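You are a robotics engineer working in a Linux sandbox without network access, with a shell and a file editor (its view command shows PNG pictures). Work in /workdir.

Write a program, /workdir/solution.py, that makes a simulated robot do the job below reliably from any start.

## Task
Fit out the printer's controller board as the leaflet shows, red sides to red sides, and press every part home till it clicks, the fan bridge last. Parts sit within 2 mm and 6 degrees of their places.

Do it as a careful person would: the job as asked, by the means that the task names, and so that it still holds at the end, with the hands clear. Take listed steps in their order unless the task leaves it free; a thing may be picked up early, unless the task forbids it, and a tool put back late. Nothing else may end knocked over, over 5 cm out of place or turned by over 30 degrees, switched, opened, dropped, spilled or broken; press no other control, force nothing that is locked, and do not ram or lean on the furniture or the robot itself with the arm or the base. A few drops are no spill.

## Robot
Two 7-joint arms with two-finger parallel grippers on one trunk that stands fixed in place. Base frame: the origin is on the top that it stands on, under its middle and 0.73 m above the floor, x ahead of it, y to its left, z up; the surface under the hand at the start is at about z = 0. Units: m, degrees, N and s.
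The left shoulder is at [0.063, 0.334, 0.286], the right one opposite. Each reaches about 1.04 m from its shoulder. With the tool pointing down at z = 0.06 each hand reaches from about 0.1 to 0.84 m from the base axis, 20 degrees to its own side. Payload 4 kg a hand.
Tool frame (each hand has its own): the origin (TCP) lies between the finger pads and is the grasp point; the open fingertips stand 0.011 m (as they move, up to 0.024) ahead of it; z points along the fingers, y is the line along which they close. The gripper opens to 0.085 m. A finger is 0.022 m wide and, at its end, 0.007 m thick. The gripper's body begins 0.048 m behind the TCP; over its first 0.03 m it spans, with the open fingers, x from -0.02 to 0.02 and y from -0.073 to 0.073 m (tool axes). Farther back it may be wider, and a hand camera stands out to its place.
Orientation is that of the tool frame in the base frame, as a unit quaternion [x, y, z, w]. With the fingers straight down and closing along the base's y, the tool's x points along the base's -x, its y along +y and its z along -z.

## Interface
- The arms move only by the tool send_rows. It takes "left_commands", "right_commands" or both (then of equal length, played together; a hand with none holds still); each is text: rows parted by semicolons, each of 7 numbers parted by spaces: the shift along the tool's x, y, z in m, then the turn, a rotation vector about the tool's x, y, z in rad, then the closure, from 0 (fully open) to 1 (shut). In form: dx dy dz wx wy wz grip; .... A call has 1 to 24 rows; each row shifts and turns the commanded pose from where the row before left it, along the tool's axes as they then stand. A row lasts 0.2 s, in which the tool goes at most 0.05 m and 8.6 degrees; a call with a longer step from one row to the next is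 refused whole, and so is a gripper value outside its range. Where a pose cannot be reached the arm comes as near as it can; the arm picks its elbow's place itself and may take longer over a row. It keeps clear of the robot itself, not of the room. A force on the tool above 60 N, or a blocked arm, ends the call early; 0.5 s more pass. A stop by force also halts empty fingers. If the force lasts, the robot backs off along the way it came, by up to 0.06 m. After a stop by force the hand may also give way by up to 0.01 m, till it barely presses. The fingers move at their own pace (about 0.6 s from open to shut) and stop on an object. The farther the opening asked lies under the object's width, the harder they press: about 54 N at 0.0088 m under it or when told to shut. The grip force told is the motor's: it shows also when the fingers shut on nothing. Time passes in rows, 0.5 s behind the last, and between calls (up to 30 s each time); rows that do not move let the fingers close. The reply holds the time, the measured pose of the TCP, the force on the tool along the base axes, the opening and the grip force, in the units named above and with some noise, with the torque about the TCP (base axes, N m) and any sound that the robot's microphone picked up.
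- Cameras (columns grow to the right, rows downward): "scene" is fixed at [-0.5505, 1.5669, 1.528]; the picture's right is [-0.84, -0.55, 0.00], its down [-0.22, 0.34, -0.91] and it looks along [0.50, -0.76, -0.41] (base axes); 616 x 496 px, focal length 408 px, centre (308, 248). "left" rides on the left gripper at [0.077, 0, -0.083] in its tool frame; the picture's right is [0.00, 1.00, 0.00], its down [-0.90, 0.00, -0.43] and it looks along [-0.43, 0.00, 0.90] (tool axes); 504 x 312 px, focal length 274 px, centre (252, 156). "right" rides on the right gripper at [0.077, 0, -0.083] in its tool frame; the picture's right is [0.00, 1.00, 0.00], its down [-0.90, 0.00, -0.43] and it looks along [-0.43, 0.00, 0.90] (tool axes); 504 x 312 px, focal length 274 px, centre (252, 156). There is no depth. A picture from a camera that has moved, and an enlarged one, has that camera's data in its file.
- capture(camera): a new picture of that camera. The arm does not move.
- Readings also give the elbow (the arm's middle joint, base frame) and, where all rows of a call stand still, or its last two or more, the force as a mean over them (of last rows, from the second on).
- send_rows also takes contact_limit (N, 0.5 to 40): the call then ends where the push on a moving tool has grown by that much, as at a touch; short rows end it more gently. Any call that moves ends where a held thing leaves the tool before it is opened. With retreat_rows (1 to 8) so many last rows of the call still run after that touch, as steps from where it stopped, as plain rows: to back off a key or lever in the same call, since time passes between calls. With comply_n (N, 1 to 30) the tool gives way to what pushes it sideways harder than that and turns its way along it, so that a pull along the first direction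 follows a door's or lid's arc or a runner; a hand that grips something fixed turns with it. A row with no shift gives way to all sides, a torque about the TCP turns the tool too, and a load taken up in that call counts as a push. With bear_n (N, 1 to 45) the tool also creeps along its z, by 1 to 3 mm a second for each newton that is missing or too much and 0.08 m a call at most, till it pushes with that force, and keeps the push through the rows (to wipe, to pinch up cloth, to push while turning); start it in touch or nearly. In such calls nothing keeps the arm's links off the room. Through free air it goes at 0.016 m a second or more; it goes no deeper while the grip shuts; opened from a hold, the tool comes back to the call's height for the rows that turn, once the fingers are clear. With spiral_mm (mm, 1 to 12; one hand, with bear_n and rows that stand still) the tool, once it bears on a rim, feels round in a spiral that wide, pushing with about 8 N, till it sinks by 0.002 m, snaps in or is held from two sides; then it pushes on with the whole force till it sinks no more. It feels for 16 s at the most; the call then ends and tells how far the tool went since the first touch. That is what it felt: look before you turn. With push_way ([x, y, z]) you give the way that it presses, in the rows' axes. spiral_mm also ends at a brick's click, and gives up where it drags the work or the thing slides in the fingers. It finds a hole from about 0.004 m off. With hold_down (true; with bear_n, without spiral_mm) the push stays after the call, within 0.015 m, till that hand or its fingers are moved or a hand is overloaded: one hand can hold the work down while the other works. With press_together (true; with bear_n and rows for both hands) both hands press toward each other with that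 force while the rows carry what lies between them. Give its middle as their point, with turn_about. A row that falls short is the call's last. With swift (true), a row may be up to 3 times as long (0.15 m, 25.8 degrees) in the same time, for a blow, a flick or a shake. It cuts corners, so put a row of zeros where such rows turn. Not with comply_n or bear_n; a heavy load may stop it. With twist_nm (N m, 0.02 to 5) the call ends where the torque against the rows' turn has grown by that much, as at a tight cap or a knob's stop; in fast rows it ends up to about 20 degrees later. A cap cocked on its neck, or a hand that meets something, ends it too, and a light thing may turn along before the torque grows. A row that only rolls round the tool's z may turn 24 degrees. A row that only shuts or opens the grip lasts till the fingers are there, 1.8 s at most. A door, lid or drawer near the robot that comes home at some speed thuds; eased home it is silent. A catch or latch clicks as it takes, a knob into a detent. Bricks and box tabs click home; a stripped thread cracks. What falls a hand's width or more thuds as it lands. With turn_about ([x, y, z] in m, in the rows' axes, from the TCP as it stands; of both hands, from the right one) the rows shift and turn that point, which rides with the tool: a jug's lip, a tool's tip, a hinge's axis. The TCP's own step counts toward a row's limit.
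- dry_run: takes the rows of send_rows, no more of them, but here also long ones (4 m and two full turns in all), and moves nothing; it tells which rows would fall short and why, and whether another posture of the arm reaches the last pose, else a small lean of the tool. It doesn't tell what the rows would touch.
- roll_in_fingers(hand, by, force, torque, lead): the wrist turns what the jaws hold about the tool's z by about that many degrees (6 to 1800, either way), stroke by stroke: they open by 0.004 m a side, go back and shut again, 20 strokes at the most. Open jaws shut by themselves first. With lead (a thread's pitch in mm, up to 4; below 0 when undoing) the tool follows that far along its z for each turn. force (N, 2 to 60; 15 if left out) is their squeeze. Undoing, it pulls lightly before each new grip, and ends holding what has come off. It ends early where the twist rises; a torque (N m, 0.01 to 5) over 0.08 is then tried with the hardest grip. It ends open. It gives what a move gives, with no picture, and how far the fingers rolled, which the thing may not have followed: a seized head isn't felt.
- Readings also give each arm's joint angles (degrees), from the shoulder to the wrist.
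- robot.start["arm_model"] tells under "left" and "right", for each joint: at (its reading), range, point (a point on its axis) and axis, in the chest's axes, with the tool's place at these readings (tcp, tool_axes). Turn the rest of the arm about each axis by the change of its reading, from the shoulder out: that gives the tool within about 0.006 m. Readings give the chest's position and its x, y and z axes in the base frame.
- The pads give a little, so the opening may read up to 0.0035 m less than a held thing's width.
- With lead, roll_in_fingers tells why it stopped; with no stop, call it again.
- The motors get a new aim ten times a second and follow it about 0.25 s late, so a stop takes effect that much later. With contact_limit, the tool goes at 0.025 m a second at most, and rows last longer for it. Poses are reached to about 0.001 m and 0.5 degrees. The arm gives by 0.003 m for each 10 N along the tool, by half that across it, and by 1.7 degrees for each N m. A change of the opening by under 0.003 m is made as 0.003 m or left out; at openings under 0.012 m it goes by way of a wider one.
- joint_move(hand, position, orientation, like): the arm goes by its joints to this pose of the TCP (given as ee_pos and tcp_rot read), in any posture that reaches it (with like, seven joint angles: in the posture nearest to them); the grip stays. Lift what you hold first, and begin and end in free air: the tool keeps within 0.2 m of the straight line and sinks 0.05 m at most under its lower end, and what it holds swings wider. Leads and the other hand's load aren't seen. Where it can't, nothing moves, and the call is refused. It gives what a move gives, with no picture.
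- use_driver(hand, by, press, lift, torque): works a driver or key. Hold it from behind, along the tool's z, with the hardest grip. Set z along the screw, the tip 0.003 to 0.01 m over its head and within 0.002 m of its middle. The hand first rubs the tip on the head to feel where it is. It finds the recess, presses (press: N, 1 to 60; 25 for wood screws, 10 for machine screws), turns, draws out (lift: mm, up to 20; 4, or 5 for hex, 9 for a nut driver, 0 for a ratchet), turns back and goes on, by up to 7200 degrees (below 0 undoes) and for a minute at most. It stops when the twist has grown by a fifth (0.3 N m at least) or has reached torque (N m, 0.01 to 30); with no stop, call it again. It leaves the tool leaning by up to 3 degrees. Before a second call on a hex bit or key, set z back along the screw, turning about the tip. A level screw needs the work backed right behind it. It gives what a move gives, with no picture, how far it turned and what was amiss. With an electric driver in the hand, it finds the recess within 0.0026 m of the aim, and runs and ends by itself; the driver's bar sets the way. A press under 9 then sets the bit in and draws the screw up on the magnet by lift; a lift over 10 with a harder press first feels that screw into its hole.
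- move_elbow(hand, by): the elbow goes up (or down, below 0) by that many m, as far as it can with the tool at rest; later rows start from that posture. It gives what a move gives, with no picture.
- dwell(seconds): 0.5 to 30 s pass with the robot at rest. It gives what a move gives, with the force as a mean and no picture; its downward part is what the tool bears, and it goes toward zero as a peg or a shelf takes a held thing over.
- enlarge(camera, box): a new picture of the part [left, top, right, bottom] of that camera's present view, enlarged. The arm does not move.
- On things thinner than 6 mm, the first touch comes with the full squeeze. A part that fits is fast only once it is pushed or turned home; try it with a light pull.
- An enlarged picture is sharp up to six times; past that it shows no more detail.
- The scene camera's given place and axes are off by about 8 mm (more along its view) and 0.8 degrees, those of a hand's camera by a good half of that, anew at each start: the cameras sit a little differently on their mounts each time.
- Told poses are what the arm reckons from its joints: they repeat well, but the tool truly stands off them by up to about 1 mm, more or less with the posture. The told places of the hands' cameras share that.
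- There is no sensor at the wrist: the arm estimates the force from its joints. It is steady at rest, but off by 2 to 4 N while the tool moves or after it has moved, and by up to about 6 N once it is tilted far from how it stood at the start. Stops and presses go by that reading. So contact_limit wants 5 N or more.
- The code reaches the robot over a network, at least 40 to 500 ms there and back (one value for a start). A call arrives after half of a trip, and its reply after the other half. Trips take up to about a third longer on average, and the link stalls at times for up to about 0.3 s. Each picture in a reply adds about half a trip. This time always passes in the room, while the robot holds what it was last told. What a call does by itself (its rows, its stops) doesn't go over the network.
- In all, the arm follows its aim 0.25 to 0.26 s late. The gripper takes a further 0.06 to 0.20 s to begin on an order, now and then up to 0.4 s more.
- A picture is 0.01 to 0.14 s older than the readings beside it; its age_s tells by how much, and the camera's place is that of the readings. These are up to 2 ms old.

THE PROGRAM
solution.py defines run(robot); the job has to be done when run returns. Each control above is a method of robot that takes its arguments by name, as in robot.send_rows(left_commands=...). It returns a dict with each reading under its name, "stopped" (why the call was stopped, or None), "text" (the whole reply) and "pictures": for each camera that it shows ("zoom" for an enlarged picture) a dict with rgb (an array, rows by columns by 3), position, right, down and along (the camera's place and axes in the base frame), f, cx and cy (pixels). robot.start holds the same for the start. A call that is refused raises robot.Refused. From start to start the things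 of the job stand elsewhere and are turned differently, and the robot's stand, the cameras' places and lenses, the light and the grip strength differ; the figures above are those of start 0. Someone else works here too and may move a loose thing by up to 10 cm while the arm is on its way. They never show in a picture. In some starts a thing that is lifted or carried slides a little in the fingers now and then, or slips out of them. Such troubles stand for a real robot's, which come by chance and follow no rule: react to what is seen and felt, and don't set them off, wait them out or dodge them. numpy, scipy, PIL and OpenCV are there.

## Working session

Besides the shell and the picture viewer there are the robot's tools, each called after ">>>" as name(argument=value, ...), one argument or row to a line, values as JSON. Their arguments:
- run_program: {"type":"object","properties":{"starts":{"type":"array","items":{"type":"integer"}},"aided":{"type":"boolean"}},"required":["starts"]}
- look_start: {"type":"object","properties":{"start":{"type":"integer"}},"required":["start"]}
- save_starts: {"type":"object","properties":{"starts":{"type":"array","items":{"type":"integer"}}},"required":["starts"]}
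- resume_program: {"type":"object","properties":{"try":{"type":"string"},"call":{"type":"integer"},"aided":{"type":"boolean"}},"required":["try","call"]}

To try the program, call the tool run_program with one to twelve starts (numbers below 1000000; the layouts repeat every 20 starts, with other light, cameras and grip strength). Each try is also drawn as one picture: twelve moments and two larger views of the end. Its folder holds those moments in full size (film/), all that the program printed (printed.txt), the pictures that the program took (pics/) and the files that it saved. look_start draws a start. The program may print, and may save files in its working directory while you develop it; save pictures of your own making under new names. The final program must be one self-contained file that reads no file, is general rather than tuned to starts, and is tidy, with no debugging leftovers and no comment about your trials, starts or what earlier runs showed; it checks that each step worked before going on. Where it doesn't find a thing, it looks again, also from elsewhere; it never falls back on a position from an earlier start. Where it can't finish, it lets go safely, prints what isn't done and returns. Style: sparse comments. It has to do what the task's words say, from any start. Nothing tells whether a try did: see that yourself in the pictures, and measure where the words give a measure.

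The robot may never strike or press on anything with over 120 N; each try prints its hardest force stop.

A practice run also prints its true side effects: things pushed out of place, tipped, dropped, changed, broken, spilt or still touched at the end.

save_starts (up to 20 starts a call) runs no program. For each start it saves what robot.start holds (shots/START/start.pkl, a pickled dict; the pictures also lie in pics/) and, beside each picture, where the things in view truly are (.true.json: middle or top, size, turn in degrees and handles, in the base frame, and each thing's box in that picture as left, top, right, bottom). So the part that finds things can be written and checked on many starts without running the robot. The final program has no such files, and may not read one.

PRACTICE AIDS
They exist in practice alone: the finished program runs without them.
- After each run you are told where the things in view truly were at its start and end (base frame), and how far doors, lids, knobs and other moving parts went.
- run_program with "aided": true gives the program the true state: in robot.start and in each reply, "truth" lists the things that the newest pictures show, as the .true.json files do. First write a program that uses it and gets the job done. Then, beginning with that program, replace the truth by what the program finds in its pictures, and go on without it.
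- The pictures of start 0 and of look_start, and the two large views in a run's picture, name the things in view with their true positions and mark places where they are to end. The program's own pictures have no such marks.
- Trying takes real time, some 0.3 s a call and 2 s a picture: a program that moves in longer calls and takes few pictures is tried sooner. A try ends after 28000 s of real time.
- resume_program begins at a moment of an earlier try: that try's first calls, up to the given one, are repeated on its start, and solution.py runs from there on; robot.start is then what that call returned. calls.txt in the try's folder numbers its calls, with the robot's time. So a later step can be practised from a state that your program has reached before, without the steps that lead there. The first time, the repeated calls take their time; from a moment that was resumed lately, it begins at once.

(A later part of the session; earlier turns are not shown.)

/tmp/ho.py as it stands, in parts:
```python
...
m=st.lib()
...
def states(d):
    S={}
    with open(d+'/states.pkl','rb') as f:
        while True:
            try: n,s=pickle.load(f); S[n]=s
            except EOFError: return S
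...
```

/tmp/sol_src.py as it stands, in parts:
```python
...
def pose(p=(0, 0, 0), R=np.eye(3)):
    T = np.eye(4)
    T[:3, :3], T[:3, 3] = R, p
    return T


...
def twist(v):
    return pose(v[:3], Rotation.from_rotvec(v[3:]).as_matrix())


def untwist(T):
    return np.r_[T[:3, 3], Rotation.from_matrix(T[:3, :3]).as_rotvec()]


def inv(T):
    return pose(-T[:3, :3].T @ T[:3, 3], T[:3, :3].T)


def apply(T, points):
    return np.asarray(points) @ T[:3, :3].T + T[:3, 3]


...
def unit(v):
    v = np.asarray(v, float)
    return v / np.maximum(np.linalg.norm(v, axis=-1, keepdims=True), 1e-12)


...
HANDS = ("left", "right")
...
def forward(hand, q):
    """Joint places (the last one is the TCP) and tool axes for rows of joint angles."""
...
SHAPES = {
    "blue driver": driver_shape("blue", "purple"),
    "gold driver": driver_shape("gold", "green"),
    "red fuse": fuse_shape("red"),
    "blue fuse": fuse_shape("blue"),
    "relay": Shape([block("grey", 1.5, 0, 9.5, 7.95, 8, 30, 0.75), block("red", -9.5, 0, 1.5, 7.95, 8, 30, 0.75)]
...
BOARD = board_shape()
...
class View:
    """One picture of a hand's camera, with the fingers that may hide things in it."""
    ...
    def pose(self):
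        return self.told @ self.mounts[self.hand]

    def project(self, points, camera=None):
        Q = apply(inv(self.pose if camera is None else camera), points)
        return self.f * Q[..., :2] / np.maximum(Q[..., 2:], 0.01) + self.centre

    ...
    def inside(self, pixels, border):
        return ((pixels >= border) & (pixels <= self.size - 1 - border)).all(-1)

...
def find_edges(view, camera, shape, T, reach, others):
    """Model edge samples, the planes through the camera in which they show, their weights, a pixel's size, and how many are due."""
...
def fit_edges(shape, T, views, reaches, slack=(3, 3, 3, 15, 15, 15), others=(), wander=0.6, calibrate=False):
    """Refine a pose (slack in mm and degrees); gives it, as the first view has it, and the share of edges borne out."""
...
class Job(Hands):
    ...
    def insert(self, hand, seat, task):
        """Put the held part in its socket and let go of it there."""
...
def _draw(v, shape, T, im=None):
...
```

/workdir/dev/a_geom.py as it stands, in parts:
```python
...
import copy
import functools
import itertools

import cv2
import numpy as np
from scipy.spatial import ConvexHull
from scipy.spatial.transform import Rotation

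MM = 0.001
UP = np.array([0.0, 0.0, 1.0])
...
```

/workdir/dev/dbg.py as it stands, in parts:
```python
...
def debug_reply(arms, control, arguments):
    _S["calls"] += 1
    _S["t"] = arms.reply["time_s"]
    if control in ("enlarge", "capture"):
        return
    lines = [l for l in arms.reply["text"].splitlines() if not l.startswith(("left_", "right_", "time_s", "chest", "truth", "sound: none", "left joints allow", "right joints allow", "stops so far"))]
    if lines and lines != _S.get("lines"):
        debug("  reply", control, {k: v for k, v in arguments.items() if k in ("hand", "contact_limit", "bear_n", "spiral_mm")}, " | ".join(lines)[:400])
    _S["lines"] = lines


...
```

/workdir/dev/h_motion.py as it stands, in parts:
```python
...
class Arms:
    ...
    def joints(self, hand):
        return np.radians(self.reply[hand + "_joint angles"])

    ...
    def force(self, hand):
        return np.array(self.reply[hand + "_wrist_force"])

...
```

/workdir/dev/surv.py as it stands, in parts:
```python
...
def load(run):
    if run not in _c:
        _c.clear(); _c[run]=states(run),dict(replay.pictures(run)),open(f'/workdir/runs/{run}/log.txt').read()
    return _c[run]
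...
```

```bash
cd /workdir; head -c 1500 runs/037_start121/calls.txt; cat > /tmp/cal.py <<'E'
import sys,glob,pickle,json,os,numpy as np,cv2
sys.path.insert(0,'/tmp')
from ho import *
class A:
    def __init__(s,st,mount): s.st=st; s.mount=mount; s.gain=st['gain']
    def opening(s,h): return s.st['reply'][h+'_opening']
    def tool(s,h): return tool(s.st,h)
def pic(d,n):
    f=glob.glob(f'{d}/pics/{n:03d}_*.json')[0]; p=json.load(open(f)); p['rgb']=cv2.imread(f[:-4]+'png')[:,:,::-1].copy(); return p
def hand_of(s,p): return min(m.HANDS,key=lambda h:np.linalg.norm((tool(s,h)@m.CAMERA)[:3,3]-p['position']))
def calviews(d,S,mount):
    end=next(int(l[1:].split()[0]) for l in open(d+'/log.txt') if 'calibrated' in l)
    ns=[n for n in sorted(int(os.path.basename(f).split('_')[0]) for f in glob.glob(d+'/pics/*_zoom.json')) if n<=end]
    near,far=[],[]
    while ns:
        n=ns[0]; p=pic(d,n); h=hand_of(S[n],p)
        if abs(p['f']-547.7)<1 and ns[1:4]==[n+1,n+2,n+3]:
            t=[pic(d,n+k)['rgb'] for k in range(4)]; p['rgb']=np.vstack([np.hstack(t[:2]),np.hstack(t[2:])]); far.append(m.View(A(S[n],mount),h,p)); ns=ns[4:]
        else: near.append(m.View(A(S[n],mount),h,p)); ns=ns[1:]
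    return near,far,end
if __name__=='__main__':
    d='/workdir/runs/'+sys.argv[1]; S=states(d); mount=dict(S[200]['mount'])
    near,far,end=calviews(d,S,mount); B=next(v['pose'] for n,_,v in S[200]['things'] if n=='board'); ims=[]
    np.set_printoptions(precision=2)
    for v in near+far:
        T,sup=m.fit_edges(m.BOARD,B,[v],(3,2)+m.REACHES,(3,3,3,.3,.3,.3))
        print(v.hand,round(sup,2),(T[:3,3]-B[:3,3])*1000,'cam',(T[:3,3]-B[:3,3])@v.pose[:3,:3]*1000,np.linalg.norm(v.pose[:3,3]-B[:3,3]).round(3),v.pose[:3,2],v.pose[:3,0])
    ims=[m._draw(v,m.BOARD,B) for v in near]; ims+=[0*ims[0]]*(-len(ims)%4)
    cv2.imwrite('/workdir/pics/v.png',np.vstack([np.hstack(ims[i:i+4]) for i in range(0,len(ims),4)]))
E
python3 /tmp/cal.py 037_start127; python3 /tmp/cal.py 037_start121
```

```text
1 1.5 s send_rows
2 3.2 s send_rows
3 6.5 s joint_move
4 11.0 s joint_move
5 12.3 s dwell
6 12.6 s capture
7 16.7 s joint_move
8 18.0 s dwell
9 18.2 s enlarge
10 18.6 s enlarge
11 18.9 s enlarge
12 19.3 s enlarge
13 33.3 s joint_move
14 34.6 s dwell
15 34.9 s enlarge
16 35.3 s enlarge
17 35.6 s enlarge
18 36.0 s enlarge
19 40.6 s joint_move
20 42.0 s dwell
21 42.2 s enlarge
22 45.4 s joint_move
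23 46.7 s dwell
24 46.9 s enlarge
25 51.6 s joint_move
26 52.9 s dwell
27 53.2 s enlarge
28 63.4 s joint_move
29 64.7 s dwell
30 65.0 s enlarge
31 70.6 s joint_move
32 75.9 s joint_move
33 77.3 s dwell
34 77.5 s enlarge
35 79.9 s joint_move
36 82.3 s joint_move
37 84.5 s joint_move
38 88.6 s joint_move
39 89.9 s dwell
40 90.2 s enlarge
41 90.5 s enlarge
42 90.9 s enlarge
43 91.3 s enlarge
44 104.9 s joint_move
45 106.2 s dwell
46 106.5 s enlarge
47 106.8 s enlarge
48 107.2 s enlarge
49 107.5 s enlarge
50 111.2 s joint_move
51 112.5 s dwell
52 112.8 s enlarge
53 117.6 s joint_move
54 118.9 s dwell
55 119.2 s enlarge
56 124.3 s joint_move
57 125.6 s dwell
58 125.8 s enlarge
59 131.3 s joint_move
60 132.7 s dwell
61 132.9 s enlarge
62 142.9 s joint_move
63 144.2 s dwell
64 144.5 s enlarge
65 150.0 s joint_move
66 152.4 s joint_move
67 154.9 s joint_move
68 157.3 s joint_move
69 183.9 s joint_move
70 185.2 s dwell
71 185.4 s enlarge
72 185.8 s enlarge
73 186.2 s enlarge
74 186.5 s enlarge
75 186.9 s enlarge
76 187.3 s enlarge
77 187.6 s enlarge
78 188.0 s enlarge
79 201.6 s joint_move
80 2right 0.78 [-0.08 -0.61 -0.25] cam [-0.24  0.46  0.42] 0.255 [ 0.41 -0.41 -0.82] [0.91 0.09 0.41]
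right 0.0 [0. 0. 0.] cam [0. 0. 0.] 0.252 [-0.42 -0.   -0.91] [ 0. -1. -0.]
right 0.76 [-0.15 -0.2   0.12] cam [ 0.15 -0.09 -0.21] 0.256 [-0.    0.58 -0.82] [-1.   -0.01 -0.  ]
left 0.42 [-0.9   0.72 -2.1 ] cam [-0.14 -1.47  1.88] 0.247 [-0.37 -0.35 -0.86] [ 0.93 -0.08 -0.36]
left 0.5 [ 0.93 -0.17 -4.27] cam [-2.34 -1.59  3.33] 0.249 [-0.34  0.35 -0.87] [-0.94 -0.05  0.35]
left 0.78 [-0.04  0.46 -0.01] cam [-0.05 -0.38 -0.25] 0.246 [-0.02 -0.57 -0.82] [ 1.   -0.02 -0.01]
right 0.71 [ 0.01 -0.27  0.98] cam [-0.26  0.01 -0.98] 0.523 [ 0.  0. -1.] [-0.01  1.    0.  ]
right 0.63 [ 0.36 -0.28  0.3 ] cam [ 0.28 -0.36 -0.3 ] 0.501 [-0.01 -0.01 -1.  ] [ 0.01 -1.    0.01]
left 0.71 [-0.12 -0.51 -2.48] cam [-0.48 -0.11  2.48] 0.519 [-0.   -0.01 -1.  ] [ 0.01  1.   -0.01]
left 0.73 [ 0.49 -0.04 -1.2 ] cam [ 0.05 -0.49  1.2 ] 0.494 [ 0.    0.02 -1.  ] [-0.01 -1.   -0.02]
right 0.73 [-0.13 -0.11  0.21] cam [-0.04  0.19 -0.18] 0.245 [ 0.41 -0.41 -0.81] [0.91 0.09 0.42]
right 0.0 [0. 0. 0.] cam [0. 0. 0.] 0.246 [-0.42 -0.   -0.91] [-0. -1.  0.]
right 0.71 [ 0.05 -0.35 -0.17] cam [-0.05 -0.38 -0.06] 0.248 [-0.01  0.58 -0.82] [-1.   -0.    0.01]
left 0.52 [-1.43  2.89  3.16] cam [-2.66 -1.64 -3.26] 0.248 [-0.35 -0.36 -0.86] [ 0.93 -0.07 -0.35]
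left 0.28 [-0.67  2.25 -3.91] cam [-0.91  0.63  4.43] 0.251 [-0.35  0.36 -0.86] [-0.93 -0.06  0.36]
right 0.67 [ 1.85 -1.61 -0.42] cam [-1.6   1.86  0.43] 0.519 [ 0.01  0.   -1.  ] [0.01 1.   0.  ]
right 0.66 [ 1.45 -0.08  0.48] cam [ 0.08 -1.45 -0.48] 0.494 [-0.   -0.01 -1.  ] [-0.   -1.    0.01]
left 0.68 [-0.48  2.82 -3.77] cam [ 2.82 -0.55  3.76] 0.517 [ 0.01 -0.   -1.  ] [ 0.01  1.   -0.  ]
left 0.46 [-0.14 -0.56 -2.22] cam [0.56 0.12 2.22] 0.495 [-0.01  0.   -1.  ] [-0.01 -1.   -0.  ]
```

View /workdir/pics/v.png

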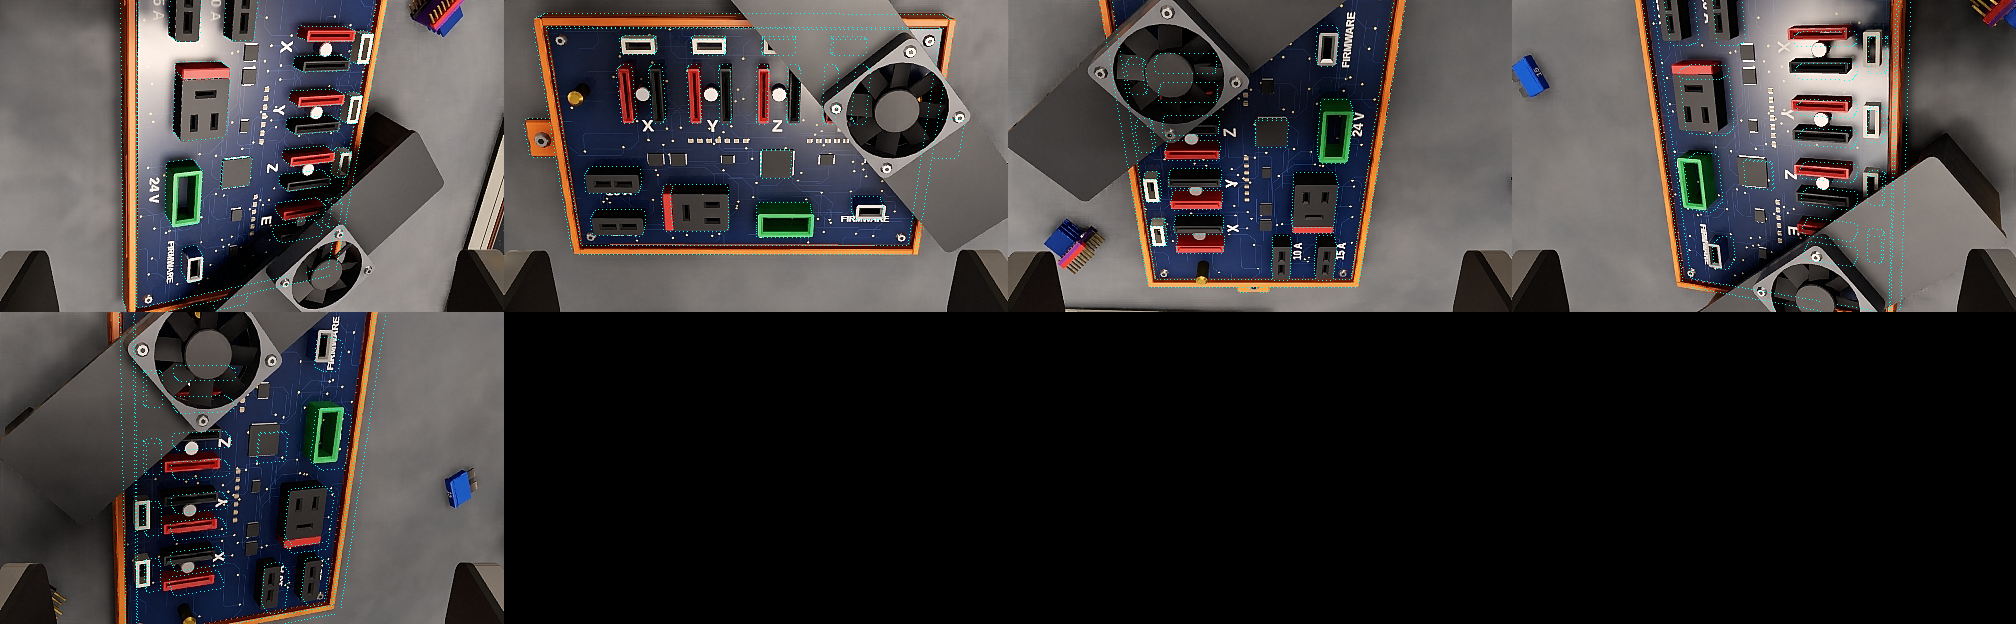

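```bash
cd /workdir; python3 - <<'E'
s=open('/tmp/cal.py').read()
a=s.index('def pic'); b=s.index('def hand_of')
s=s[:a]+'''import functools
@functools.cache
def picmap(d):
    fs=sorted((f for f in glob.glob(d+'/pics/*.json') if not os.path.basename(f).startswith('000')),key=lambda f:int(os.path.basename(f).split('_')[0]))
    cs=[int(l.split()[0]) for l in open(d+'/calls.txt') if l.split()[-1] in ('enlarge','capture')]
    return dict(zip(cs,fs))
def pic(d,n):
    f=picmap(d)[n]; p=json.load(open(f)); p['rgb']=cv2.imread(f[:-4]+'png')[:,:,::-1].copy(); return p
'''+s[b:]
s=s.replace("""ns=[n for n in sorted(int(os.path.basename(f).split('_')[0]) for f in glob.glob(d+'/pics/*_zoom.json')) if n<=end]""","ns=[n for n,f in picmap(d).items() if n<=end and 'zoom' in f]")
open('/tmp/cal.py','w').write(s)
E
python3 /tmp/cal.py 037_start127; echo; python3 /tmp/cal.py 037_start121
```

```text
right 0.78 [-0.08 -0.61 -0.25] cam [-0.24  0.46  0.42] 0.255 [ 0.41 -0.41 -0.82] [0.91 0.09 0.41]
right 0.74 [ 0.13 -0.05 -0.09] cam [ 0.05 -0.16  0.03] 0.252 [-0.42 -0.   -0.91] [ 0. -1. -0.]
right 0.76 [-0.15 -0.2   0.12] cam [ 0.15 -0.09 -0.21] 0.256 [-0.    0.58 -0.82] [-1.   -0.01 -0.  ]
right 0.71 [-0.35 -0.06  0.07] cam [-0.34  0.05  0.08] 0.25 [-0.35 -0.35 -0.87] [ 0.93 -0.06 -0.35]
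right 0.72 [-0.28  0.03 -0.25] cam [ 0.17 -0.08  0.32] 0.253 [-0.36  0.36 -0.86] [-0.93 -0.07  0.35]
left 0.78 [-0.04  0.46 -0.01] cam [-0.05 -0.38 -0.25] 0.246 [-0.02 -0.57 -0.82] [ 1.   -0.02 -0.01]
left 0.78 [-0.11  0.25 -0.06] cam [-0.25  0.08  0.1 ] 0.247 [-0.42  0.01 -0.91] [-0.01 -1.   -0.01]
left 0.83 [-0.08  0.15  0.19] cam [ 0.08  0.24 -0.07] 0.251 [ 0.01  0.57 -0.82] [-1.    0.01 -0.  ]
left 0.82 [0.34 0.16 0.36] cam [ 0.25  0.43 -0.14] 0.252 [ 0.36  0.34 -0.87] [-0.05  0.94  0.34]
left 0.79 [ 0.18 -0.05  0.27] cam [-0.06 -0.07 -0.31] 0.248 [-0.35  0.36 -0.86] [-0.08 -0.93 -0.36]
right 0.71 [ 0.01 -0.27  0.98] cam [-0.26  0.01 -0.98] 0.523 [ 0.  0. -1.] [-0.01  1.    0.  ]
right 0.63 [ 0.36 -0.28  0.3 ] cam [ 0.28 -0.36 -0.3 ] 0.501 [-0.01 -0.01 -1.  ] [ 0.01 -1.    0.01]
left 0.74 [-0.19 -0.27 -1.51] cam [-0.25 -0.19  1.51] 0.519 [-0.   -0.01 -1.  ] [ 0.01  1.   -0.01]
left 0.73 [ 0.49 -0.04 -1.2 ] cam [ 0.05 -0.49  1.2 ] 0.494 [ 0.    0.02 -1.  ] [-0.01 -1.   -0.02]

right 0.73 [-0.13 -0.11  0.21] cam [-0.04  0.19 -0.18] 0.245 [ 0.41 -0.41 -0.81] [0.91 0.09 0.42]
right 0.65 [ 0.37 -0.71  0.04] cam [ 0.71 -0.32 -0.2 ] 0.246 [-0.42 -0.   -0.91] [-0. -1.  0.]
right 0.71 [ 0.05 -0.35 -0.17] cam [-0.05 -0.38 -0.06] 0.248 [-0.01  0.58 -0.82] [-1.   -0.    0.01]
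right 0.64 [ 0.6  -1.07 -0.2 ] cam [0.71 0.96 0.34] 0.244 [-0.35 -0.36 -0.87] [ 0.93 -0.07 -0.35]
right 0.65 [ 0.34 -0.59 -0.51] cam [-0.46 -0.71  0.11] 0.247 [-0.36  0.36 -0.86] [-0.93 -0.06  0.36]
left 0.66 [-2.67  0.64 -0.42] cam [-2.68 -0.74 -0.03] 0.247 [ 0.   -0.58 -0.81] [ 1.   -0.01  0.01]
left 0.64 [-1.74  0.86 -0.19] cam [-0.86  1.49  0.92] 0.249 [-0.43 -0.   -0.9 ] [-0. -1.  0.]
left 0.66 [-0.42  0.58  0.64] cam [ 0.42  0.84 -0.19] 0.252 [ 0.    0.58 -0.81] [-1.    0.01  0.  ]
left 0.63 [0.57 0.67 0.82] cam [ 0.88  0.78 -0.27] 0.252 [ 0.36  0.35 -0.86] [-0.07  0.93  0.35]
left 0.6 [-0.04 -0.1   0.67] cam [-0.14  0.28 -0.6 ] 0.251 [-0.36  0.35 -0.86] [-0.07 -0.93 -0.35]
right 0.67 [ 1.85 -1.61 -0.42] cam [-1.6   1.86  0.43] 0.519 [ 0.01  0.   -1.  ] [0.01 1.   0.  ]
right 0.66 [ 1.44 -0.09  0.54] cam [ 0.09 -1.44 -0.54] 0.494 [-0.   -0.01 -1.  ] [-0.   -1.    0.01]
left 0.49 [-0.4   1.66 -1.23] cam [ 1.66 -0.43  1.22] 0.517 [ 0.01 -0.   -1.  ] [ 0.01  1.   -0.  ]
left 0.44 [-0.16 -0.55 -2.01] cam [0.55 0.14 2.01] 0.495 [-0.01  0.   -1.  ] [-0.01 -1.   -0.  ]
```

View /workdir/pics/v.png

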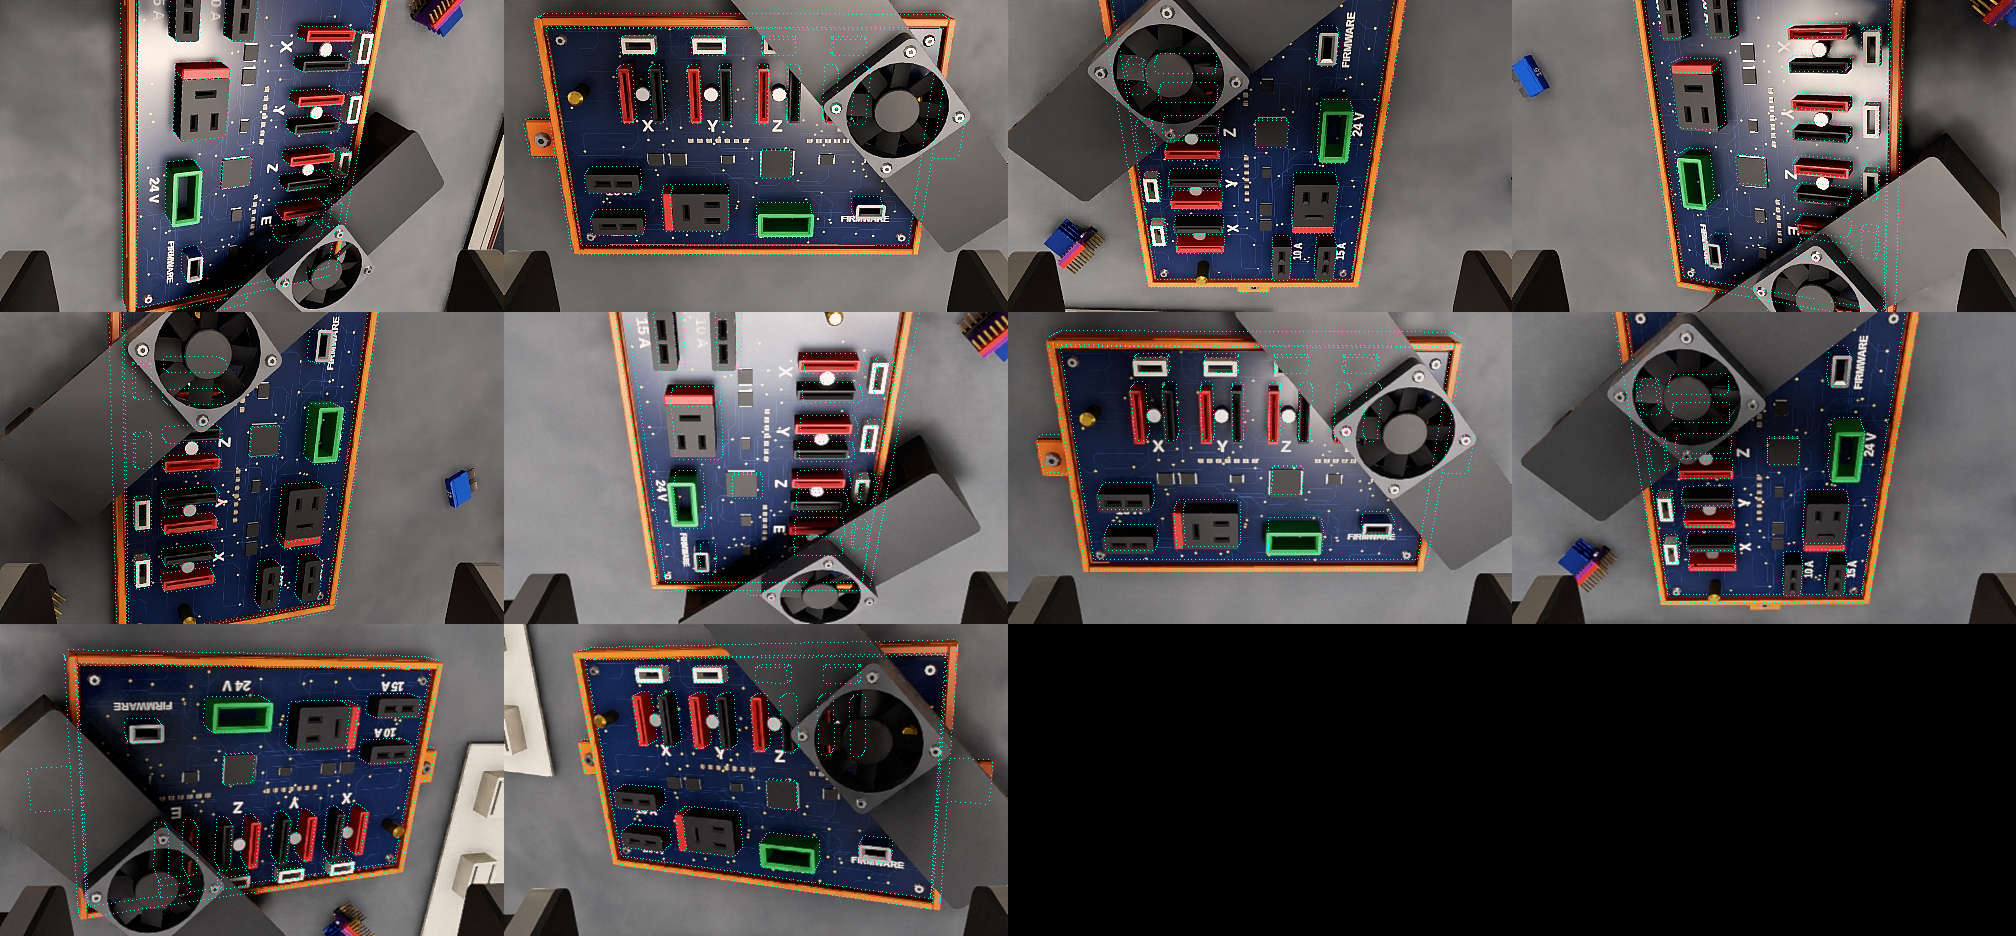

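```bash
cd /workdir; grep register runs/037_start121/log.txt | awk 'NR%14==1||NR%14==2' | cut -c1-90 | head -40; sed -n 1,74p dev/c_arm.py | cut -c1-150; python3 - <<'E'
import re
on=False
for l in open('/workdir/runs/037_start121/log.txt'):
    n=int(l[1:].split()[0]) if l[0]=='[' else 0
    if 555<=n<=625 and 'reply' not in l: print(l.rstrip()[:120])
E
```

```text
[162 394s] register left 0.42 [ 0.543 -1.365  1.395]
[163 394s] register right 0.82 [ 0.357 -0.853 -0.359]
[553 1239s] register left 0.76 [-2.104  0.016 -0.038]
[554 1239s] register right 0.71 [-0.727  0.122 -1.022]
[626 1332s] register left 0.72 [-2.079  0.344 -0.083]
[627 1332s] register right 0.75 [-0.717  0.112 -1.059]
[807 1696s] register left 0.51 [-1.203  0.238  0.157]
[808 1696s] register right 0.72 [-0.919 -0.6   -1.118]
[1231 2466s] register left 0.72 [-1.725  0.036 -0.403]
[1232 2466s] register right 0.75 [-0.662 -1.037 -0.899]
[1349 2688s] register left 0.45 [-0.484 -0.547 -2.033]
[1350 2688s] register right 0.85 [-0.176  0.238  0.238]
[1424 2784s] register left 0.77 [-2.082 -0.303 -0.082]
[1425 2784s] register right 0.84 [-0.139  0.257  0.245]
[1816 3608s] register left 0.52 [ 0.004 -0.413 -0.397]
[1817 3608s] register right 0.86 [ 0.369 -0.607 -0.363]
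[2948 6098s] register left 0.55 [ 0.584 -1.221  0.795]
[2949 6098s] register right 0.85 [ 0.424 -0.755 -0.551]
[5495 11143s] register left 0.59 [-0.155 -0.195 -0.611]
[5496 11143s] register right 0.85 [ 0.608 -0.754 -0.265]
[6728 13774s] register left 0.82 [-1.922 -1.772  0.399]
[6729 13774s] register right 0.86 [ 0.328 -0.425 -0.242]
[6921 14149s] register left 0.49 [ 0.214 -1.003  0.176]
[6922 14149s] register right 0.87 [ 0.326 -0.829 -0.296]
[7581 15532s] register left 0.46 [ 0.204 -0.783  0.724]
[7582 15532s] register right 0.85 [ 1.059 -0.656  0.205]
# ---------------------------------------------------------------- arm and gripper geometry

HANDS = ("left", "right")
OTHER = {"left": "right", "right": "left"}
SIDE = {"left": 1.0, "right": -1.0}
JOINT_SIGN = {"left": np.array([-1.0, 1, 1, 1, 1, 1, 1]), "right": np.array([1.0, 1, -1, 1, -1, 1, -1])}
LINKS = np.array([[0, 5.4, 128.3], [0, 6.4, 210.4], [0, -6.4, 210.4], [0, -6.4, 208.4], [0, -0.2, 106], [0, 0, 167.4], [0, 0, 142.1]]) * MM
JOINT_MAX = np.radians([175, 126, 175, 145, 175, 117, 175])
JOINT_MIN = np.radians([-175, -126, -175, 2, -175, -117, -175])
JOINT_COST = np.array([1, 1, 0.8, 1, 0.4, 0.4, 0.25])
UPPER_ARM, FOREARM, HAND_LENGTH = 0.4208, 0.3144, 0.3095
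FULL_OPENING = 0.0851
DOWN = np.diag([-1.0, 1.0, -1.0])
CAMERA = pose((0.077, 0, -0.083), turn((0, 1, 0), -25.55) @ turn(UP, 90))


def axis_turns(a, k):
    i, j = (k + 1) % 3, (k + 2) % 3
    R = np.zeros(a.shape + (3, 3))
    R[..., i, i] = R[..., j, j] = np.cos(a)
    R[..., j, i], R[..., i, j], R[..., k, k] = np.sin(a), -np.sin(a), 1
    return R


def forward(hand, q):
    """Joint places (the last one is the TCP) and tool axes for rows of joint angles."""
    q = np.atleast_2d(q) * JOINT_SIGN[hand]
    places, R = [np.tile([0.06, 0.33 * SIDE[hand], 0.1575], (len(q), 1))], np.eye(3)
    for i in range(7):
        R = R @ axis_turns(q[:, i], 1 if i % 2 else 2)
        places.append(places[-1] + R @ (LINKS[i] * [1, SIDE[hand], 1]))
    return np.stack(places, 1), R * [-1, -1, 1]


BRANCHES = list(itertools.product(np.radians([0, -15, 15, -30, 30, -50, 50, -70, 70]), (1, -1), (1, -1)))
SWIVEL, SHOULDER_FLIP, WRIST_FLIP = np.array(BRANCHES).T


def postures(hand, T):
    """Joint angles for a fixed set of elbow swivels and branches, with each one's room to the joint ends."""
    R, aim = T[:3, :3], np.tile(T[:3, 3], (len(SWIVEL), 1))
    for _ in range(3):
        reach = aim - HAND_LENGTH * R[:, 2] - [0.06, 0.33 * SIDE[hand], 0.2858]
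        length = np.clip(np.linalg.norm(reach, axis=1), 0.15, 0.733)[:, None]
        u = unit(reach)
        v = unit(UP - u[:, 2:] * u)
        ahead = (length ** 2 + UPPER_ARM ** 2 - FOREARM ** 2) / (2 * length)
        elbow = ahead * u + np.sqrt(UPPER_ARM ** 2 - ahead ** 2) * (np.cos(SWIVEL)[:, None] * v + np.sin(SWIVEL)[:, None] * np.cross(u, v))
        q1, q2 = np.arctan2(SHOULDER_FLIP * elbow[:, 1], SHOULDER_FLIP * elbow[:, 0]), SHOULDER_FLIP * np.arccos(elbow[:, 2] / UPPER_ARM)
        M = axis_turns(q1, 2) @ axis_turns(q2, 1)
        fore = unit(np.einsum("nji,nj->ni", M, length * u - elbow))
        q3, q4 = np.arctan2(fore[:, 1], fore[:, 0]), np.arccos(fore[:, 2])
        W = (M @ axis_turns(q3, 2) @ axis_turns(q4, 1)).transpose(0, 2, 1) @ (R * [-1, -1, 1])
        s = WRIST_FLIP
        q = np.stack([q1, q2, q3, q4, np.arctan2(s * W[:, 1, 2], s * W[:, 0, 2]), s * np.arccos(np.clip(W[:, 2, 2], -1, 1)),
                      np.arctan2(s * W[:, 2, 1], -s * W[:, 2, 0])], 1) * JOINT_SIGN[hand]
        miss = T[:3, 3] - forward(hand, q)[0][:, -1]
        aim = aim + miss
    room = np.minimum(q - JOINT_MIN, JOINT_MAX - q)
    room[:, 3] = np.minimum(2 * (JOINT_MAX[3] - q[:, 3]), q[:, 3] - np.radians(12))
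    room[:, 5] = np.minimum(room[:, 5], np.abs(q[:, 5]))
    return q, np.where(np.linalg.norm(miss, axis=1) < 0.003, np.degrees(room.min(1)), -1)


def pinned(hand, q, points):
    """Joint angles near the given rows that have the TCP at the given points."""
    for _ in range(6):
        tcp = forward(hand, q)[0][:, -1]
        slopes = np.stack([forward(hand, q + MM * axis)[0][:, -1] - tcp for axis in np.eye(7)], 2) / MM
        step = (np.linalg.pinv(slopes) @ (points - tcp)[..., None])[..., 0]
        q = np.clip(q + step.clip(-0.3, 0.3), JOINT_MIN + 0.15, JOINT_MAX - 0.1)
    return q


[559 1247s] register left 0.67 [-2.079  0.232 -0.096]
[560 1247s] register right 0.77 [-0.744  0.034 -1.052]
[560 1247s] #36 held blue driver 0.62 change [-0.318 -0.052 -0.034 -0.52   0.585 -0.086]
[564 1254s] aligned blue driver left
[564 1254s]   press [ 0.529 -0.247  8.717] [0. 0. 0.] 0
[565 1255s]   press [0.029 0.253 7.217] [ 2.2 -1.   1. ] 0
[566 1257s]   press [-0.171  0.253  5.917] [ 2.4 -1.6  0.7] 0
[567 1258s]   press [-0.171  0.253  5.917] [ 2.1 -1.   3.3] 0
[568 1260s]   press [ 0.029 -0.147  5.917] [1.1 0.7 7.7] 0
[569 1261s]   press [ 0.029 -0.147  5.817] [ 0.5  1.8 12.1] 0
[570 1262s]   press [-0.071 -0.147  5.817] [ 0.9  2.3 14.7] 0
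[571 1264s]   press [-0.071 -0.147  5.817] [ 0.3  3.5 19.8] 0
[572 1265s]   press [-0.371 -0.147  5.617] [ 0.6  2.2 20.8] 0
[573 1266s]   press [-0.571 -0.147  5.417] [ 0.1  2.9 23.4] 0
[574 1268s]   press [-0.871 -0.247  5.017] [-1.5  3.1 28.7] 0
[575 1269s]   press [-1.271 -0.247  4.717] [-1.6  2.3 31.6] 0
[576 1270s]   press [-1.471 -0.047  4.517] [-2.8  2.1 33.9] 0
[577 1272s]   press [-1.271 -0.347  3.517] [-3.8  2.6 36.1] 0
[578 1273s]   press [-0.871 -0.447  2.217] [-2.4  2.7 36.3] 0
[579 1274s]   press [-0.771 -0.447  2.117] [-3.8  3.8 40.4] 0
[580 1276s]   press [-0.871 -0.447  2.017] [-3.6  3.7 44.5] 0
[581 1277s]   press [-0.771 -0.447  2.017] [-5.   3.2 46.2] 0
[582 1278s]   press [-0.871 -0.347  1.817] [-4.8  3.2 50.3] 0
[583 1280s]   eased [-0.871 -0.247  2.017] [1.  2.  3.3]
[584 1280s] register left 0.43 [-1.662  1.758  1.431]
[585 1280s] register right 0.76 [-0.643 -0.179 -0.95 ]
[585 1280s] #37 held blue driver 0.49 change [-0.507 -0.08   2.099 -0.134  1.504 -0.08 ]
[585 1280s] no click [-0.245 -1.055  4.116 -0.326  1.483 -0.421]
[588 1284s] register left 0.61 [-2.091  0.502  0.322]
[589 1284s] register right 0.76 [-0.712 -0.054 -1.009]
[589 1284s] #38 held blue driver 0.6 change [-0.367  0.428  1.371  0.518  0.056 -0.831]
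[594 1292s] register left 0.42 [-1.831  1.822  1.535]
[595 1292s] register right 0.75 [-0.731  0.1   -1.049]
[595 1292s] #39 held blue driver 0.62 change [ 1.378 -0.149 -0.044  0.452 -3.092 -0.259]
[600 1299s] register left 0.73 [-1.945  0.182 -0.022]
[601 1299s] register right 0.76 [-0.736  0.094 -1.074]
[601 1299s] #40 held blue driver 0.58 change [-0.401 -0.089  0.167 -0.648  0.379 -0.115]
[605 1306s] aligned blue driver left
[605 1306s]   press [-0.199 -0.599  8.296] [0. 0. 0.] 0
[606 1307s]   press [-0.299 -0.399  7.096] [-0.2 -0.6  1.9] 0
[607 1308s]   press [-0.399  0.201  5.796] [ 1.1 -1.2  1. ] 0
[608 1310s]   press [-0.299 -0.099  5.696] [ 0.9 -0.9  3.3] 0
[609 1311s]   press [-0.199 -0.099  5.696] [-0.9 -0.4  8.3] 0
[610 1313s]   press [-0.199 -0.099  5.696] [-1.5  0.2 10.2] 0
[611 1314s]   press [-0.299  0.001  5.696] [-1.9  0.1 14.1] 0
[612 1315s]   press [-0.299  0.001  5.696] [-2.5  1.1 18.6] 0
[613 1317s]   press [-0.399  0.101  5.596] [-2.5  1.2 22.4] 0
[614 1318s]   press [-0.399  0.101  5.596] [-2.7  2.  24.8] 0
[615 1319s]   press [-0.499  0.101  5.596] [-3.2  1.8 28.4] 0
[616 1321s]   press [-0.499  0.101  5.496] [-3.6  2.7 33.1] 0
[617 1322s]   press [-0.699  0.301  5.396] [-3.   2.2 37.5] 0
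[618 1323s]   press [-0.799  0.301  5.296] [-2.9  1.3 40.4] 0
[619 1325s]   press [-0.799  0.301  5.196] [-3.   1.6 43.9] 0
[620 1326s]   press [-0.899  0.301  5.096] [-4.1  3.  48.1] 0
[621 1327s]   eased [-1.099  0.701  5.596] [ 1.3 -2.2  2.4]
[622 1327s] register left 0.46 [-1.634  1.409  0.778]
[623 1327s] register right 0.77 [-0.742 -0.096 -1.036]
[623 1327s] #41 held blue driver 0.57 change [ 0.314 -0.036  0.134  0.024  0.064 -0.147]
[623 1327s] no click [-0.023 -1.195  5.716 -0.096 -0.563 -0.329]
```

```bash
cd /workdir; grep -n "^REACHES" dev/*.py; cat > /tmp/kin.py <<'E'
import sys; sys.path.insert(0,'/tmp')
from cal import *
MM=1e-3
def reg(v,B,others,start):
    x=start.copy(); P=np.diag((np.repeat([5*MM,.01],3))**-2.)
    for reach in np.array((2,1.5,1,1,.7,.5,.4,.3,.3))*MM:
        cam=v.pose@m.twist(x); index,planes,w,pixel,due=m.find_edges(v,cam,m.BOARD,B,reach,others)
        pts=m.apply(m.inv(cam)@B,m.BOARD.points[index]); miss=(pts*planes).sum(1); J=-np.c_[planes,np.cross(pts,planes)]
        sup=w@np.exp(-.5*(miss/(.15*MM+.5*pixel))**2)/(due+1e-9)
        w=w/(1+(miss/(.4*reach+.4*pixel))**2)/(.3*MM+1.5*pixel+.5*reach)**2
        H=J.T@(J*w[:,None]); x=x-np.linalg.solve(H+P,J.T@(w*miss)+P@x)
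    return sup,x,H+P*1e-3,len(index)
for run in sys.argv[1:]:
    d='/workdir/runs/'+run; S=states(d); mount=dict(S[200]['mount'])
    near,far,end=calviews(d,S,mount); B=next(v['pose'] for n,_,v in S[200]['things'] if n=='board'); out=[]; seen=[]
    items=[]
    for v in near+far:
        n=min((n for n in picmap(d) if n<=end),key=lambda n:np.linalg.norm((tool(S[n],v.hand)@m.CAMERA)[:3,3]-v.told[:3,3])); items.append((n,v,'cal'))
    for n,f in picmap(d).items():
        if n<=end or n not in S: continue
        p=json.load(open(f)); 
        if p['f']<600: continue
        p=pic(d,n); h=hand_of(S[n],p); v=m.View(A(S[n],mount),h,p)
        if v.inside(v.project(m.apply(B,m.BOARD.points)),3).sum()<1100: continue
        q=np.radians(S[n]['reply'][h+'_joint angles'])
        if any(hh==h and np.abs(q-qq).max()<.12 for hh,qq in seen): continue
        seen.append((h,q)); items.append((n,v,'run'))
        if len(items)>70: break
    for n,v,kind in items:
        others=[(m.SHAPES[nm],t['pose']) for nm,_,t in S[max(n,120)]['things'] if nm in m.SHAPES]
        fits=[reg(v,B,others,np.zeros(6))]
        if fits[0][0]<.7: fits+=[reg(v,B,others,np.r_[a,b,0,0,0,0]*MM) for a,b in ((2,0),(-2,0),(0,2),(0,-2))]
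        sup,x,H,cnt=max(fits,key=lambda f:f[0])
        out.append(dict(n=n,kind=kind,hand=v.hand,q=np.radians(S[n]['reply'][v.hand+'_joint angles']),pose=v.pose,sup=sup,x=x,H=H,cnt=cnt,held=bool(S[n]['held'].get(v.hand)),F=S[n]['reply'][v.hand+'_wrist_force']))
    pickle.dump((B,mount,out),open(f'/tmp/kin_{run}.pkl','wb')); print(run,len(out),np.round([o['sup'] for o in out],2).tolist(),flush=True)
E
time (python3 /tmp/kin.py 037_start121 036_start117 037_start138 & python3 /tmp/kin.py 036_start112 037_start127 036_start106 037_start130; wait)
```

```text
dev/g_find.py:4:REACHES = (2, 1.6, 1.2, 1, 0.8, 0.6, 0.45, 0.3)
036_start112 67 [0.83, 0.8, 0.82, 0.79, 0.78, 0.76, 0.76, 0.8, 0.77, 0.75, 0.81, 0.71, 0.69, 0.69, 0.81, 0.77, 0.87, 0.88, 0.77, 0.81, 0.84, 0.86, 0.81, 0.79, 0.79, 0.84, 0.94, 0.68, 0.78, 0.84, 0.84, 0.86, 0.91, 0.89, 0.88, 0.89, 0.81, 0.89, 0.86, 0.83, 0.78, 0.87, 0.9, 0.82, 0.77, 0.74, 0.79, 0.87, 0.88, 0.81, 0.87, 0.79, 0.0, 0.92, 0.85, 0.7, 0.83, 0.81, 0.81, 0.86, 0.89, 0.85, 0.89, 0.87, 0.93, 0.71, 0.89]
037_start127 37 [0.78, 0.74, 0.77, 0.71, 0.72, 0.78, 0.78, 0.83, 0.82, 0.79, 0.71, 0.64, 0.74, 0.73, 0.86, 0.81, 0.71, 0.8, 0.74, 0.83, 0.81, 0.5, 0.79, 0.73, 0.87, 0.79, 0.82, 0.83, 0.85, 0.83, 0.75, 0.77, 0.85, 0.79, 0.82, 0.88, 0.84]
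037_start121 71 [0.82, 0.81, 0.85, 0.8, 0.81, 0.77, 0.8, 0.8, 0.79, 0.81, 0.85, 0.79, 0.72, 0.72, 0.68, 0.72, 0.78, 0.9, 0.34, 0.84, 0.83, 0.88, 0.89, 0.83, 0.91, 0.89, 0.88, 0.43, 0.79, 0.71, 0.83, 0.69, 0.81, 0.77, 0.82, 0.89, 0.81, 0.64, 0.79, 0.76, 0.79, 0.86, 0.78, 0.86, 0.83, 0.84, 0.9, 0.83, 0.92, 0.95, 0.82, 0.89, 0.73, 0.87, 0.94, 0.89, 0.9, 0.92, 0.85, 0.9, 0.36, 0.9, 0.35, 0.3, 0.43, 0.72, 0.91, 0.82, 0.64, 0.48, 0.76]
036_start106 41 [0.83, 0.82, 0.84, 0.8, 0.82, 0.77, 0.81, 0.86, 0.8, 0.8, 0.8, 0.73, 0.75, 0.74, 0.85, 0.88, 0.79, 0.89, 0.84, 0.85, 0.87, 0.79, 0.81, 0.7, 0.78, 0.81, 0.79, 0.93, 0.8, 0.86, 0.2, 0.85, 0.79, 0.88, 0.83, 0.84, 0.83, 0.84, 0.9, 0.8, 0.72]
036_start117 43 [0.84, 0.82, 0.84, 0.82, 0.85, 0.76, 0.76, 0.77, 0.75, 0.8, 0.83, 0.73, 0.7, 0.72, 0.79, 0.86, 0.83, 0.92, 0.85, 0.84, 0.73, 0.82, 0.87, 0.75, 0.76, 0.83, 0.74, 0.88, 0.89, 0.87, 0.92, 0.83, 0.87, 0.81, 0.75, 0.85, 0.7, 0.91, 0.88, 0.87, 0.82, 0.92, 0.76]
037_start130 43 [0.82, 0.82, 0.82, 0.79, 0.79, 0.71, 0.72, 0.73, 0.72, 0.73, 0.82, 0.72, 0.63, 0.63, 0.76, 0.73, 0.85, 0.93, 0.81, 0.85, 0.8, 0.8, 0.77, 0.73, 0.82, 0.81, 0.19, 0.77, 0.86, 0.55, 0.8, 0.93, 0.89, 0.82, 0.77, 0.81, 0.78, 0.89, 0.35, 0.82, 0.9, 0.71, 0.68]
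037_start138 40 [0.85, 0.81, 0.84, 0.79, 0.82, 0.79, 0.79, 0.82, 0.81, 0.78, 0.83, 0.74, 0.74, 0.72, 0.78, 0.77, 0.9, 0.91, 0.83, 0.9, 0.9, 0.78, 0.84, 0.88, 0.85, 0.81, 0.8, 0.82, 0.83, 0.77, 0.91, 0.9, 0.83, 0.87, 0.92, 0.84, 0.83, 0.77, 0.88, 0.81]
real	0m39.122s
user	1m10.617s
sys	0m2.596s
```

```bash
cd /workdir; cat > /tmp/kin2.py <<'E'
import sys; sys.path.insert(0,'/tmp')
from ho import *
MM=1e-3; np.set_printoptions(precision=2,suppress=True,linewidth=200)
def cam(h,q): p,R=m.forward(h,q); return m.pose(p[0,-1],R[0])@m.CAMERA
def design(o,B):
    k=m.HANDS.index(o['hand']); J=np.zeros((6,6+2*13)); C=o['pose']; e=1e-4
    for i in range(6): J[:,i]=m.untwist(m.inv(C)@B@m.inv(B@m.twist(e*np.eye(6)[i]))@C)/e
    J[:,6+13*k:12+13*k]=np.eye(6); C0=m.inv(cam(o['hand'],o['q']))
    for i in range(7): J[:,12+13*k+i]=m.untwist(C0@cam(o['hand'],o['q']+e*np.eye(7)[i]))/e
    return J
def lateral(o,B,r):
    c=m.apply(m.inv(o['pose']),B[:3,3]+[0,0,.015]); d=r[:3]+np.cross(r[3:],c); u=m.unit(c); return np.linalg.norm(d-u*(d@u))/MM
def solve(train,sj,w,mount):
    sp=np.r_[[20*MM]*2,.5*MM,np.radians([.1,.1,5]),np.tile(np.r_[[4*MM]*3,np.radians([.6]*3),np.radians(np.broadcast_to(sj,7))],2)]
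    x0=np.zeros(32); x0[6:12]=-m.untwist(mount['left']); x0[19:25]=-m.untwist(mount['right'])
    H=np.diag(sp**-2.); g=H@x0
    for o in train:
        W=np.linalg.inv(np.linalg.inv(o['H'])+np.diag(np.repeat([w*MM,np.radians(.2*w)],3)**2)); H=H+o['J'].T@W@o['J']; g=g+o['J'].T@W@o['x']
    return np.linalg.solve(H,g),np.linalg.inv(H)
def load(f):
    B,mount,out=pickle.load(open(f,'rb')); out=[o for o in out if o['sup']>.62 and o['cnt']>150]
    for o in out: o['J']=design(o,B)
    return B,mount,out
if __name__=='__main__':
  for f in sorted(glob.glob('/tmp/kin_0*.pkl')):
    B,mount,out=load(f); print(f[9:-4]); cal=[o for o in out if o['kind']=='cal']; rest=[o for o in out if o['kind']!='cal']
    def rep(lab,x):
        print('  ',lab,*[f"{h[0]} {nm} rms {np.sqrt(np.mean(np.square(e))):.2f} max {max(e):.2f} |" for h in m.HANDS for nm,grp in (('cal',cal),('run',rest)) for e in [[lateral(o,B,o['x']-o['J']@x) for o in grp if o['hand']==h]]])
    rep('now      ',np.zeros(32))
    x,_=solve(cal,.1,.05,mount); rep('joints cal',x)
    x,C=solve(out,.1,.05,mount); rep('joints all',x); print('      dq L',np.degrees(x[12:19]),'R',np.degrees(x[25:32]),'dmount',x[6:12]*1000,x[19:25]*1000)
E
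python3 /tmp/kin2.py
```

```text
036_start106
   now       l cal rms 0.63 max 1.03 | l run rms 0.74 max 1.51 | r cal rms 0.53 max 0.91 | r run rms 0.67 max 1.10 |
   joints cal l cal rms 0.16 max 0.30 | l run rms 0.67 max 1.31 | r cal rms 0.12 max 0.22 | r run rms 0.92 max 2.03 |
   joints all l cal rms 0.26 max 0.44 | l run rms 0.42 max 0.85 | r cal rms 0.27 max 0.58 | r run rms 0.36 max 0.52 |
      dq L [-0.1   0.02 -0.06 -0.05 -0.05  0.03  0.01] R [-0.19  0.11 -0.08 -0.09  0.05  0.04  0.01] dmount [-0.22 -0.07  0.24 -0.29  0.68 -0.69] [-0.06  0.02 -0.47 -1.17  0.62 -4.03]
036_start112
   now       l cal rms 1.07 max 1.50 | l run rms 1.32 max 2.68 | r cal rms 0.63 max 0.77 | r run rms 0.78 max 1.32 |
   joints cal l cal rms 0.11 max 0.16 | l run rms 0.58 max 1.07 | r cal rms 0.09 max 0.15 | r run rms 0.56 max 1.76 |
   joints all l cal rms 0.29 max 0.40 | l run rms 0.30 max 0.79 | r cal rms 0.13 max 0.17 | r run rms 0.25 max 0.53 |
      dq L [ 0.25  0.02  0.37 -0.18  0.01  0.15  0.  ] R [-0.09  0.08 -0.06 -0.04 -0.06  0.01  0.01] dmount [ 0.06 -0.8   1.19 -1.    0.06  4.21] [ 0.18 -0.42  0.07 -0.61 -0.93  1.43]
036_start117
   now       l cal rms 0.37 max 0.50 | l run rms 0.38 max 0.60 | r cal rms 0.26 max 0.37 | r run rms 0.40 max 0.90 |
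   joints cal l cal rms 0.13 max 0.23 | l run rms 0.41 max 0.54 | r cal rms 0.10 max 0.16 | r run rms 0.26 max 0.57 |
   joints all l cal rms 0.21 max 0.43 | l run rms 0.17 max 0.32 | r cal rms 0.16 max 0.27 | r run rms 0.17 max 0.31 |
      dq L [ 0.02 -0.06 -0.02  0.   -0.02  0.02  0.  ] R [-0.04  0.02 -0.03 -0.03 -0.03  0.03 -0.  ] dmount [-0.52 -0.31  0.34 -0.5   1.43 -0.12] [ 0.1  -0.16 -0.01 -0.55 -0.34 -0.32]
037_start121
   now       l cal rms 2.54 max 4.17 | l run rms 2.42 max 3.54 | r cal rms 1.23 max 2.39 | r run rms 1.05 max 2.57 |
   joints cal l cal rms 0.13 max 0.22 | l run rms 1.18 max 3.88 | r cal rms 0.08 max 0.13 | r run rms 0.39 max 1.01 |
   joints all l cal rms 0.32 max 0.66 | l run rms 0.77 max 2.33 | r cal rms 0.20 max 0.44 | r run rms 0.17 max 0.39 |
      dq L [ 0.03  0.01  0.42 -0.05 -0.56 -0.15  0.01] R [-0.03  0.01 -0.03  0.03 -0.07  0.03  0.  ] dmount [-1.06  0.52  0.24  3.44  3.35  4.17] [-0.17 -0.35  0.23 -0.56  0.54 -5.53]
037_start127
   now       l cal rms 0.36 max 0.50 | l run rms 0.59 max 0.96 | r cal rms 0.30 max 0.50 | r run rms 0.30 max 0.50 |
   joints cal l cal rms 0.10 max 0.16 | l run rms 0.71 max 1.47 | r cal rms 0.17 max 0.29 | r run rms 0.45 max 0.55 |
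   joints all l cal rms 0.14 max 0.22 | l run rms 0.15 max 0.26 | r cal rms 0.23 max 0.28 | r run rms 0.18 max 0.27 |
      dq L [-0.11 -0.03 -0.04 -0.05 -0.05  0.02  0.02] R [-0.06 -0.01 -0.02 -0.03  0.04 -0.    0.01] dmount [-0.16 -0.48  0.58 -0.76  0.36 -0.59] [-0.1  -0.08  0.26 -0.46  0.66 -2.12]
037_start130
   now       l cal rms 0.32 max 0.49 | l run rms 0.57 max 1.21 | r cal rms 0.34 max 0.55 | r run rms 0.49 max 0.70 |
   joints cal l cal rms 0.13 max 0.21 | l run rms 0.64 max 1.28 | r cal rms 0.10 max 0.21 | r run rms 0.65 max 1.31 |
   joints all l cal rms 0.26 max 0.39 | l run rms 0.24 max 0.41 | r cal rms 0.17 max 0.22 | r run rms 0.31 max 0.54 |
      dq L [-0.11  0.02 -0.03 -0.07 -0.01  0.02 -0.01] R [-0.05  0.02 -0.01 -0.03  0.01  0.06 -0.  ] dmount [ 0.11  0.47 -0.09  1.16 -0.3   1.96] [ 0.15 -0.34 -0.3  -1.58 -0.64 -0.86]
037_start138
   now       l cal rms 0.59 max 0.92 | l run rms 0.62 max 0.83 | r cal rms 0.30 max 0.63 | r run rms 0.35 max 0.76 |
   joints cal l cal rms 0.09 max 0.13 | l run rms 0.36 max 0.52 | r cal rms 0.12 max 0.16 | r run rms 0.45 max 1.23 |
   joints all l cal rms 0.14 max 0.20 | l run rms 0.24 max 0.40 | r cal rms 0.19 max 0.25 | r run rms 0.24 max 0.36 |
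      dq L [-0.06 -0.04 -0.09  0.07 -0.02 -0.09 -0.  ] R [ 0.06 -0.    0.03  0.03  0.04  0.01 -0.01] dmount [-0.24 -0.21  1.61 -0.58 -0.53 -2.28] [-0.06 -0.03 -0.31 -0.88 -0.17  0.83]
```

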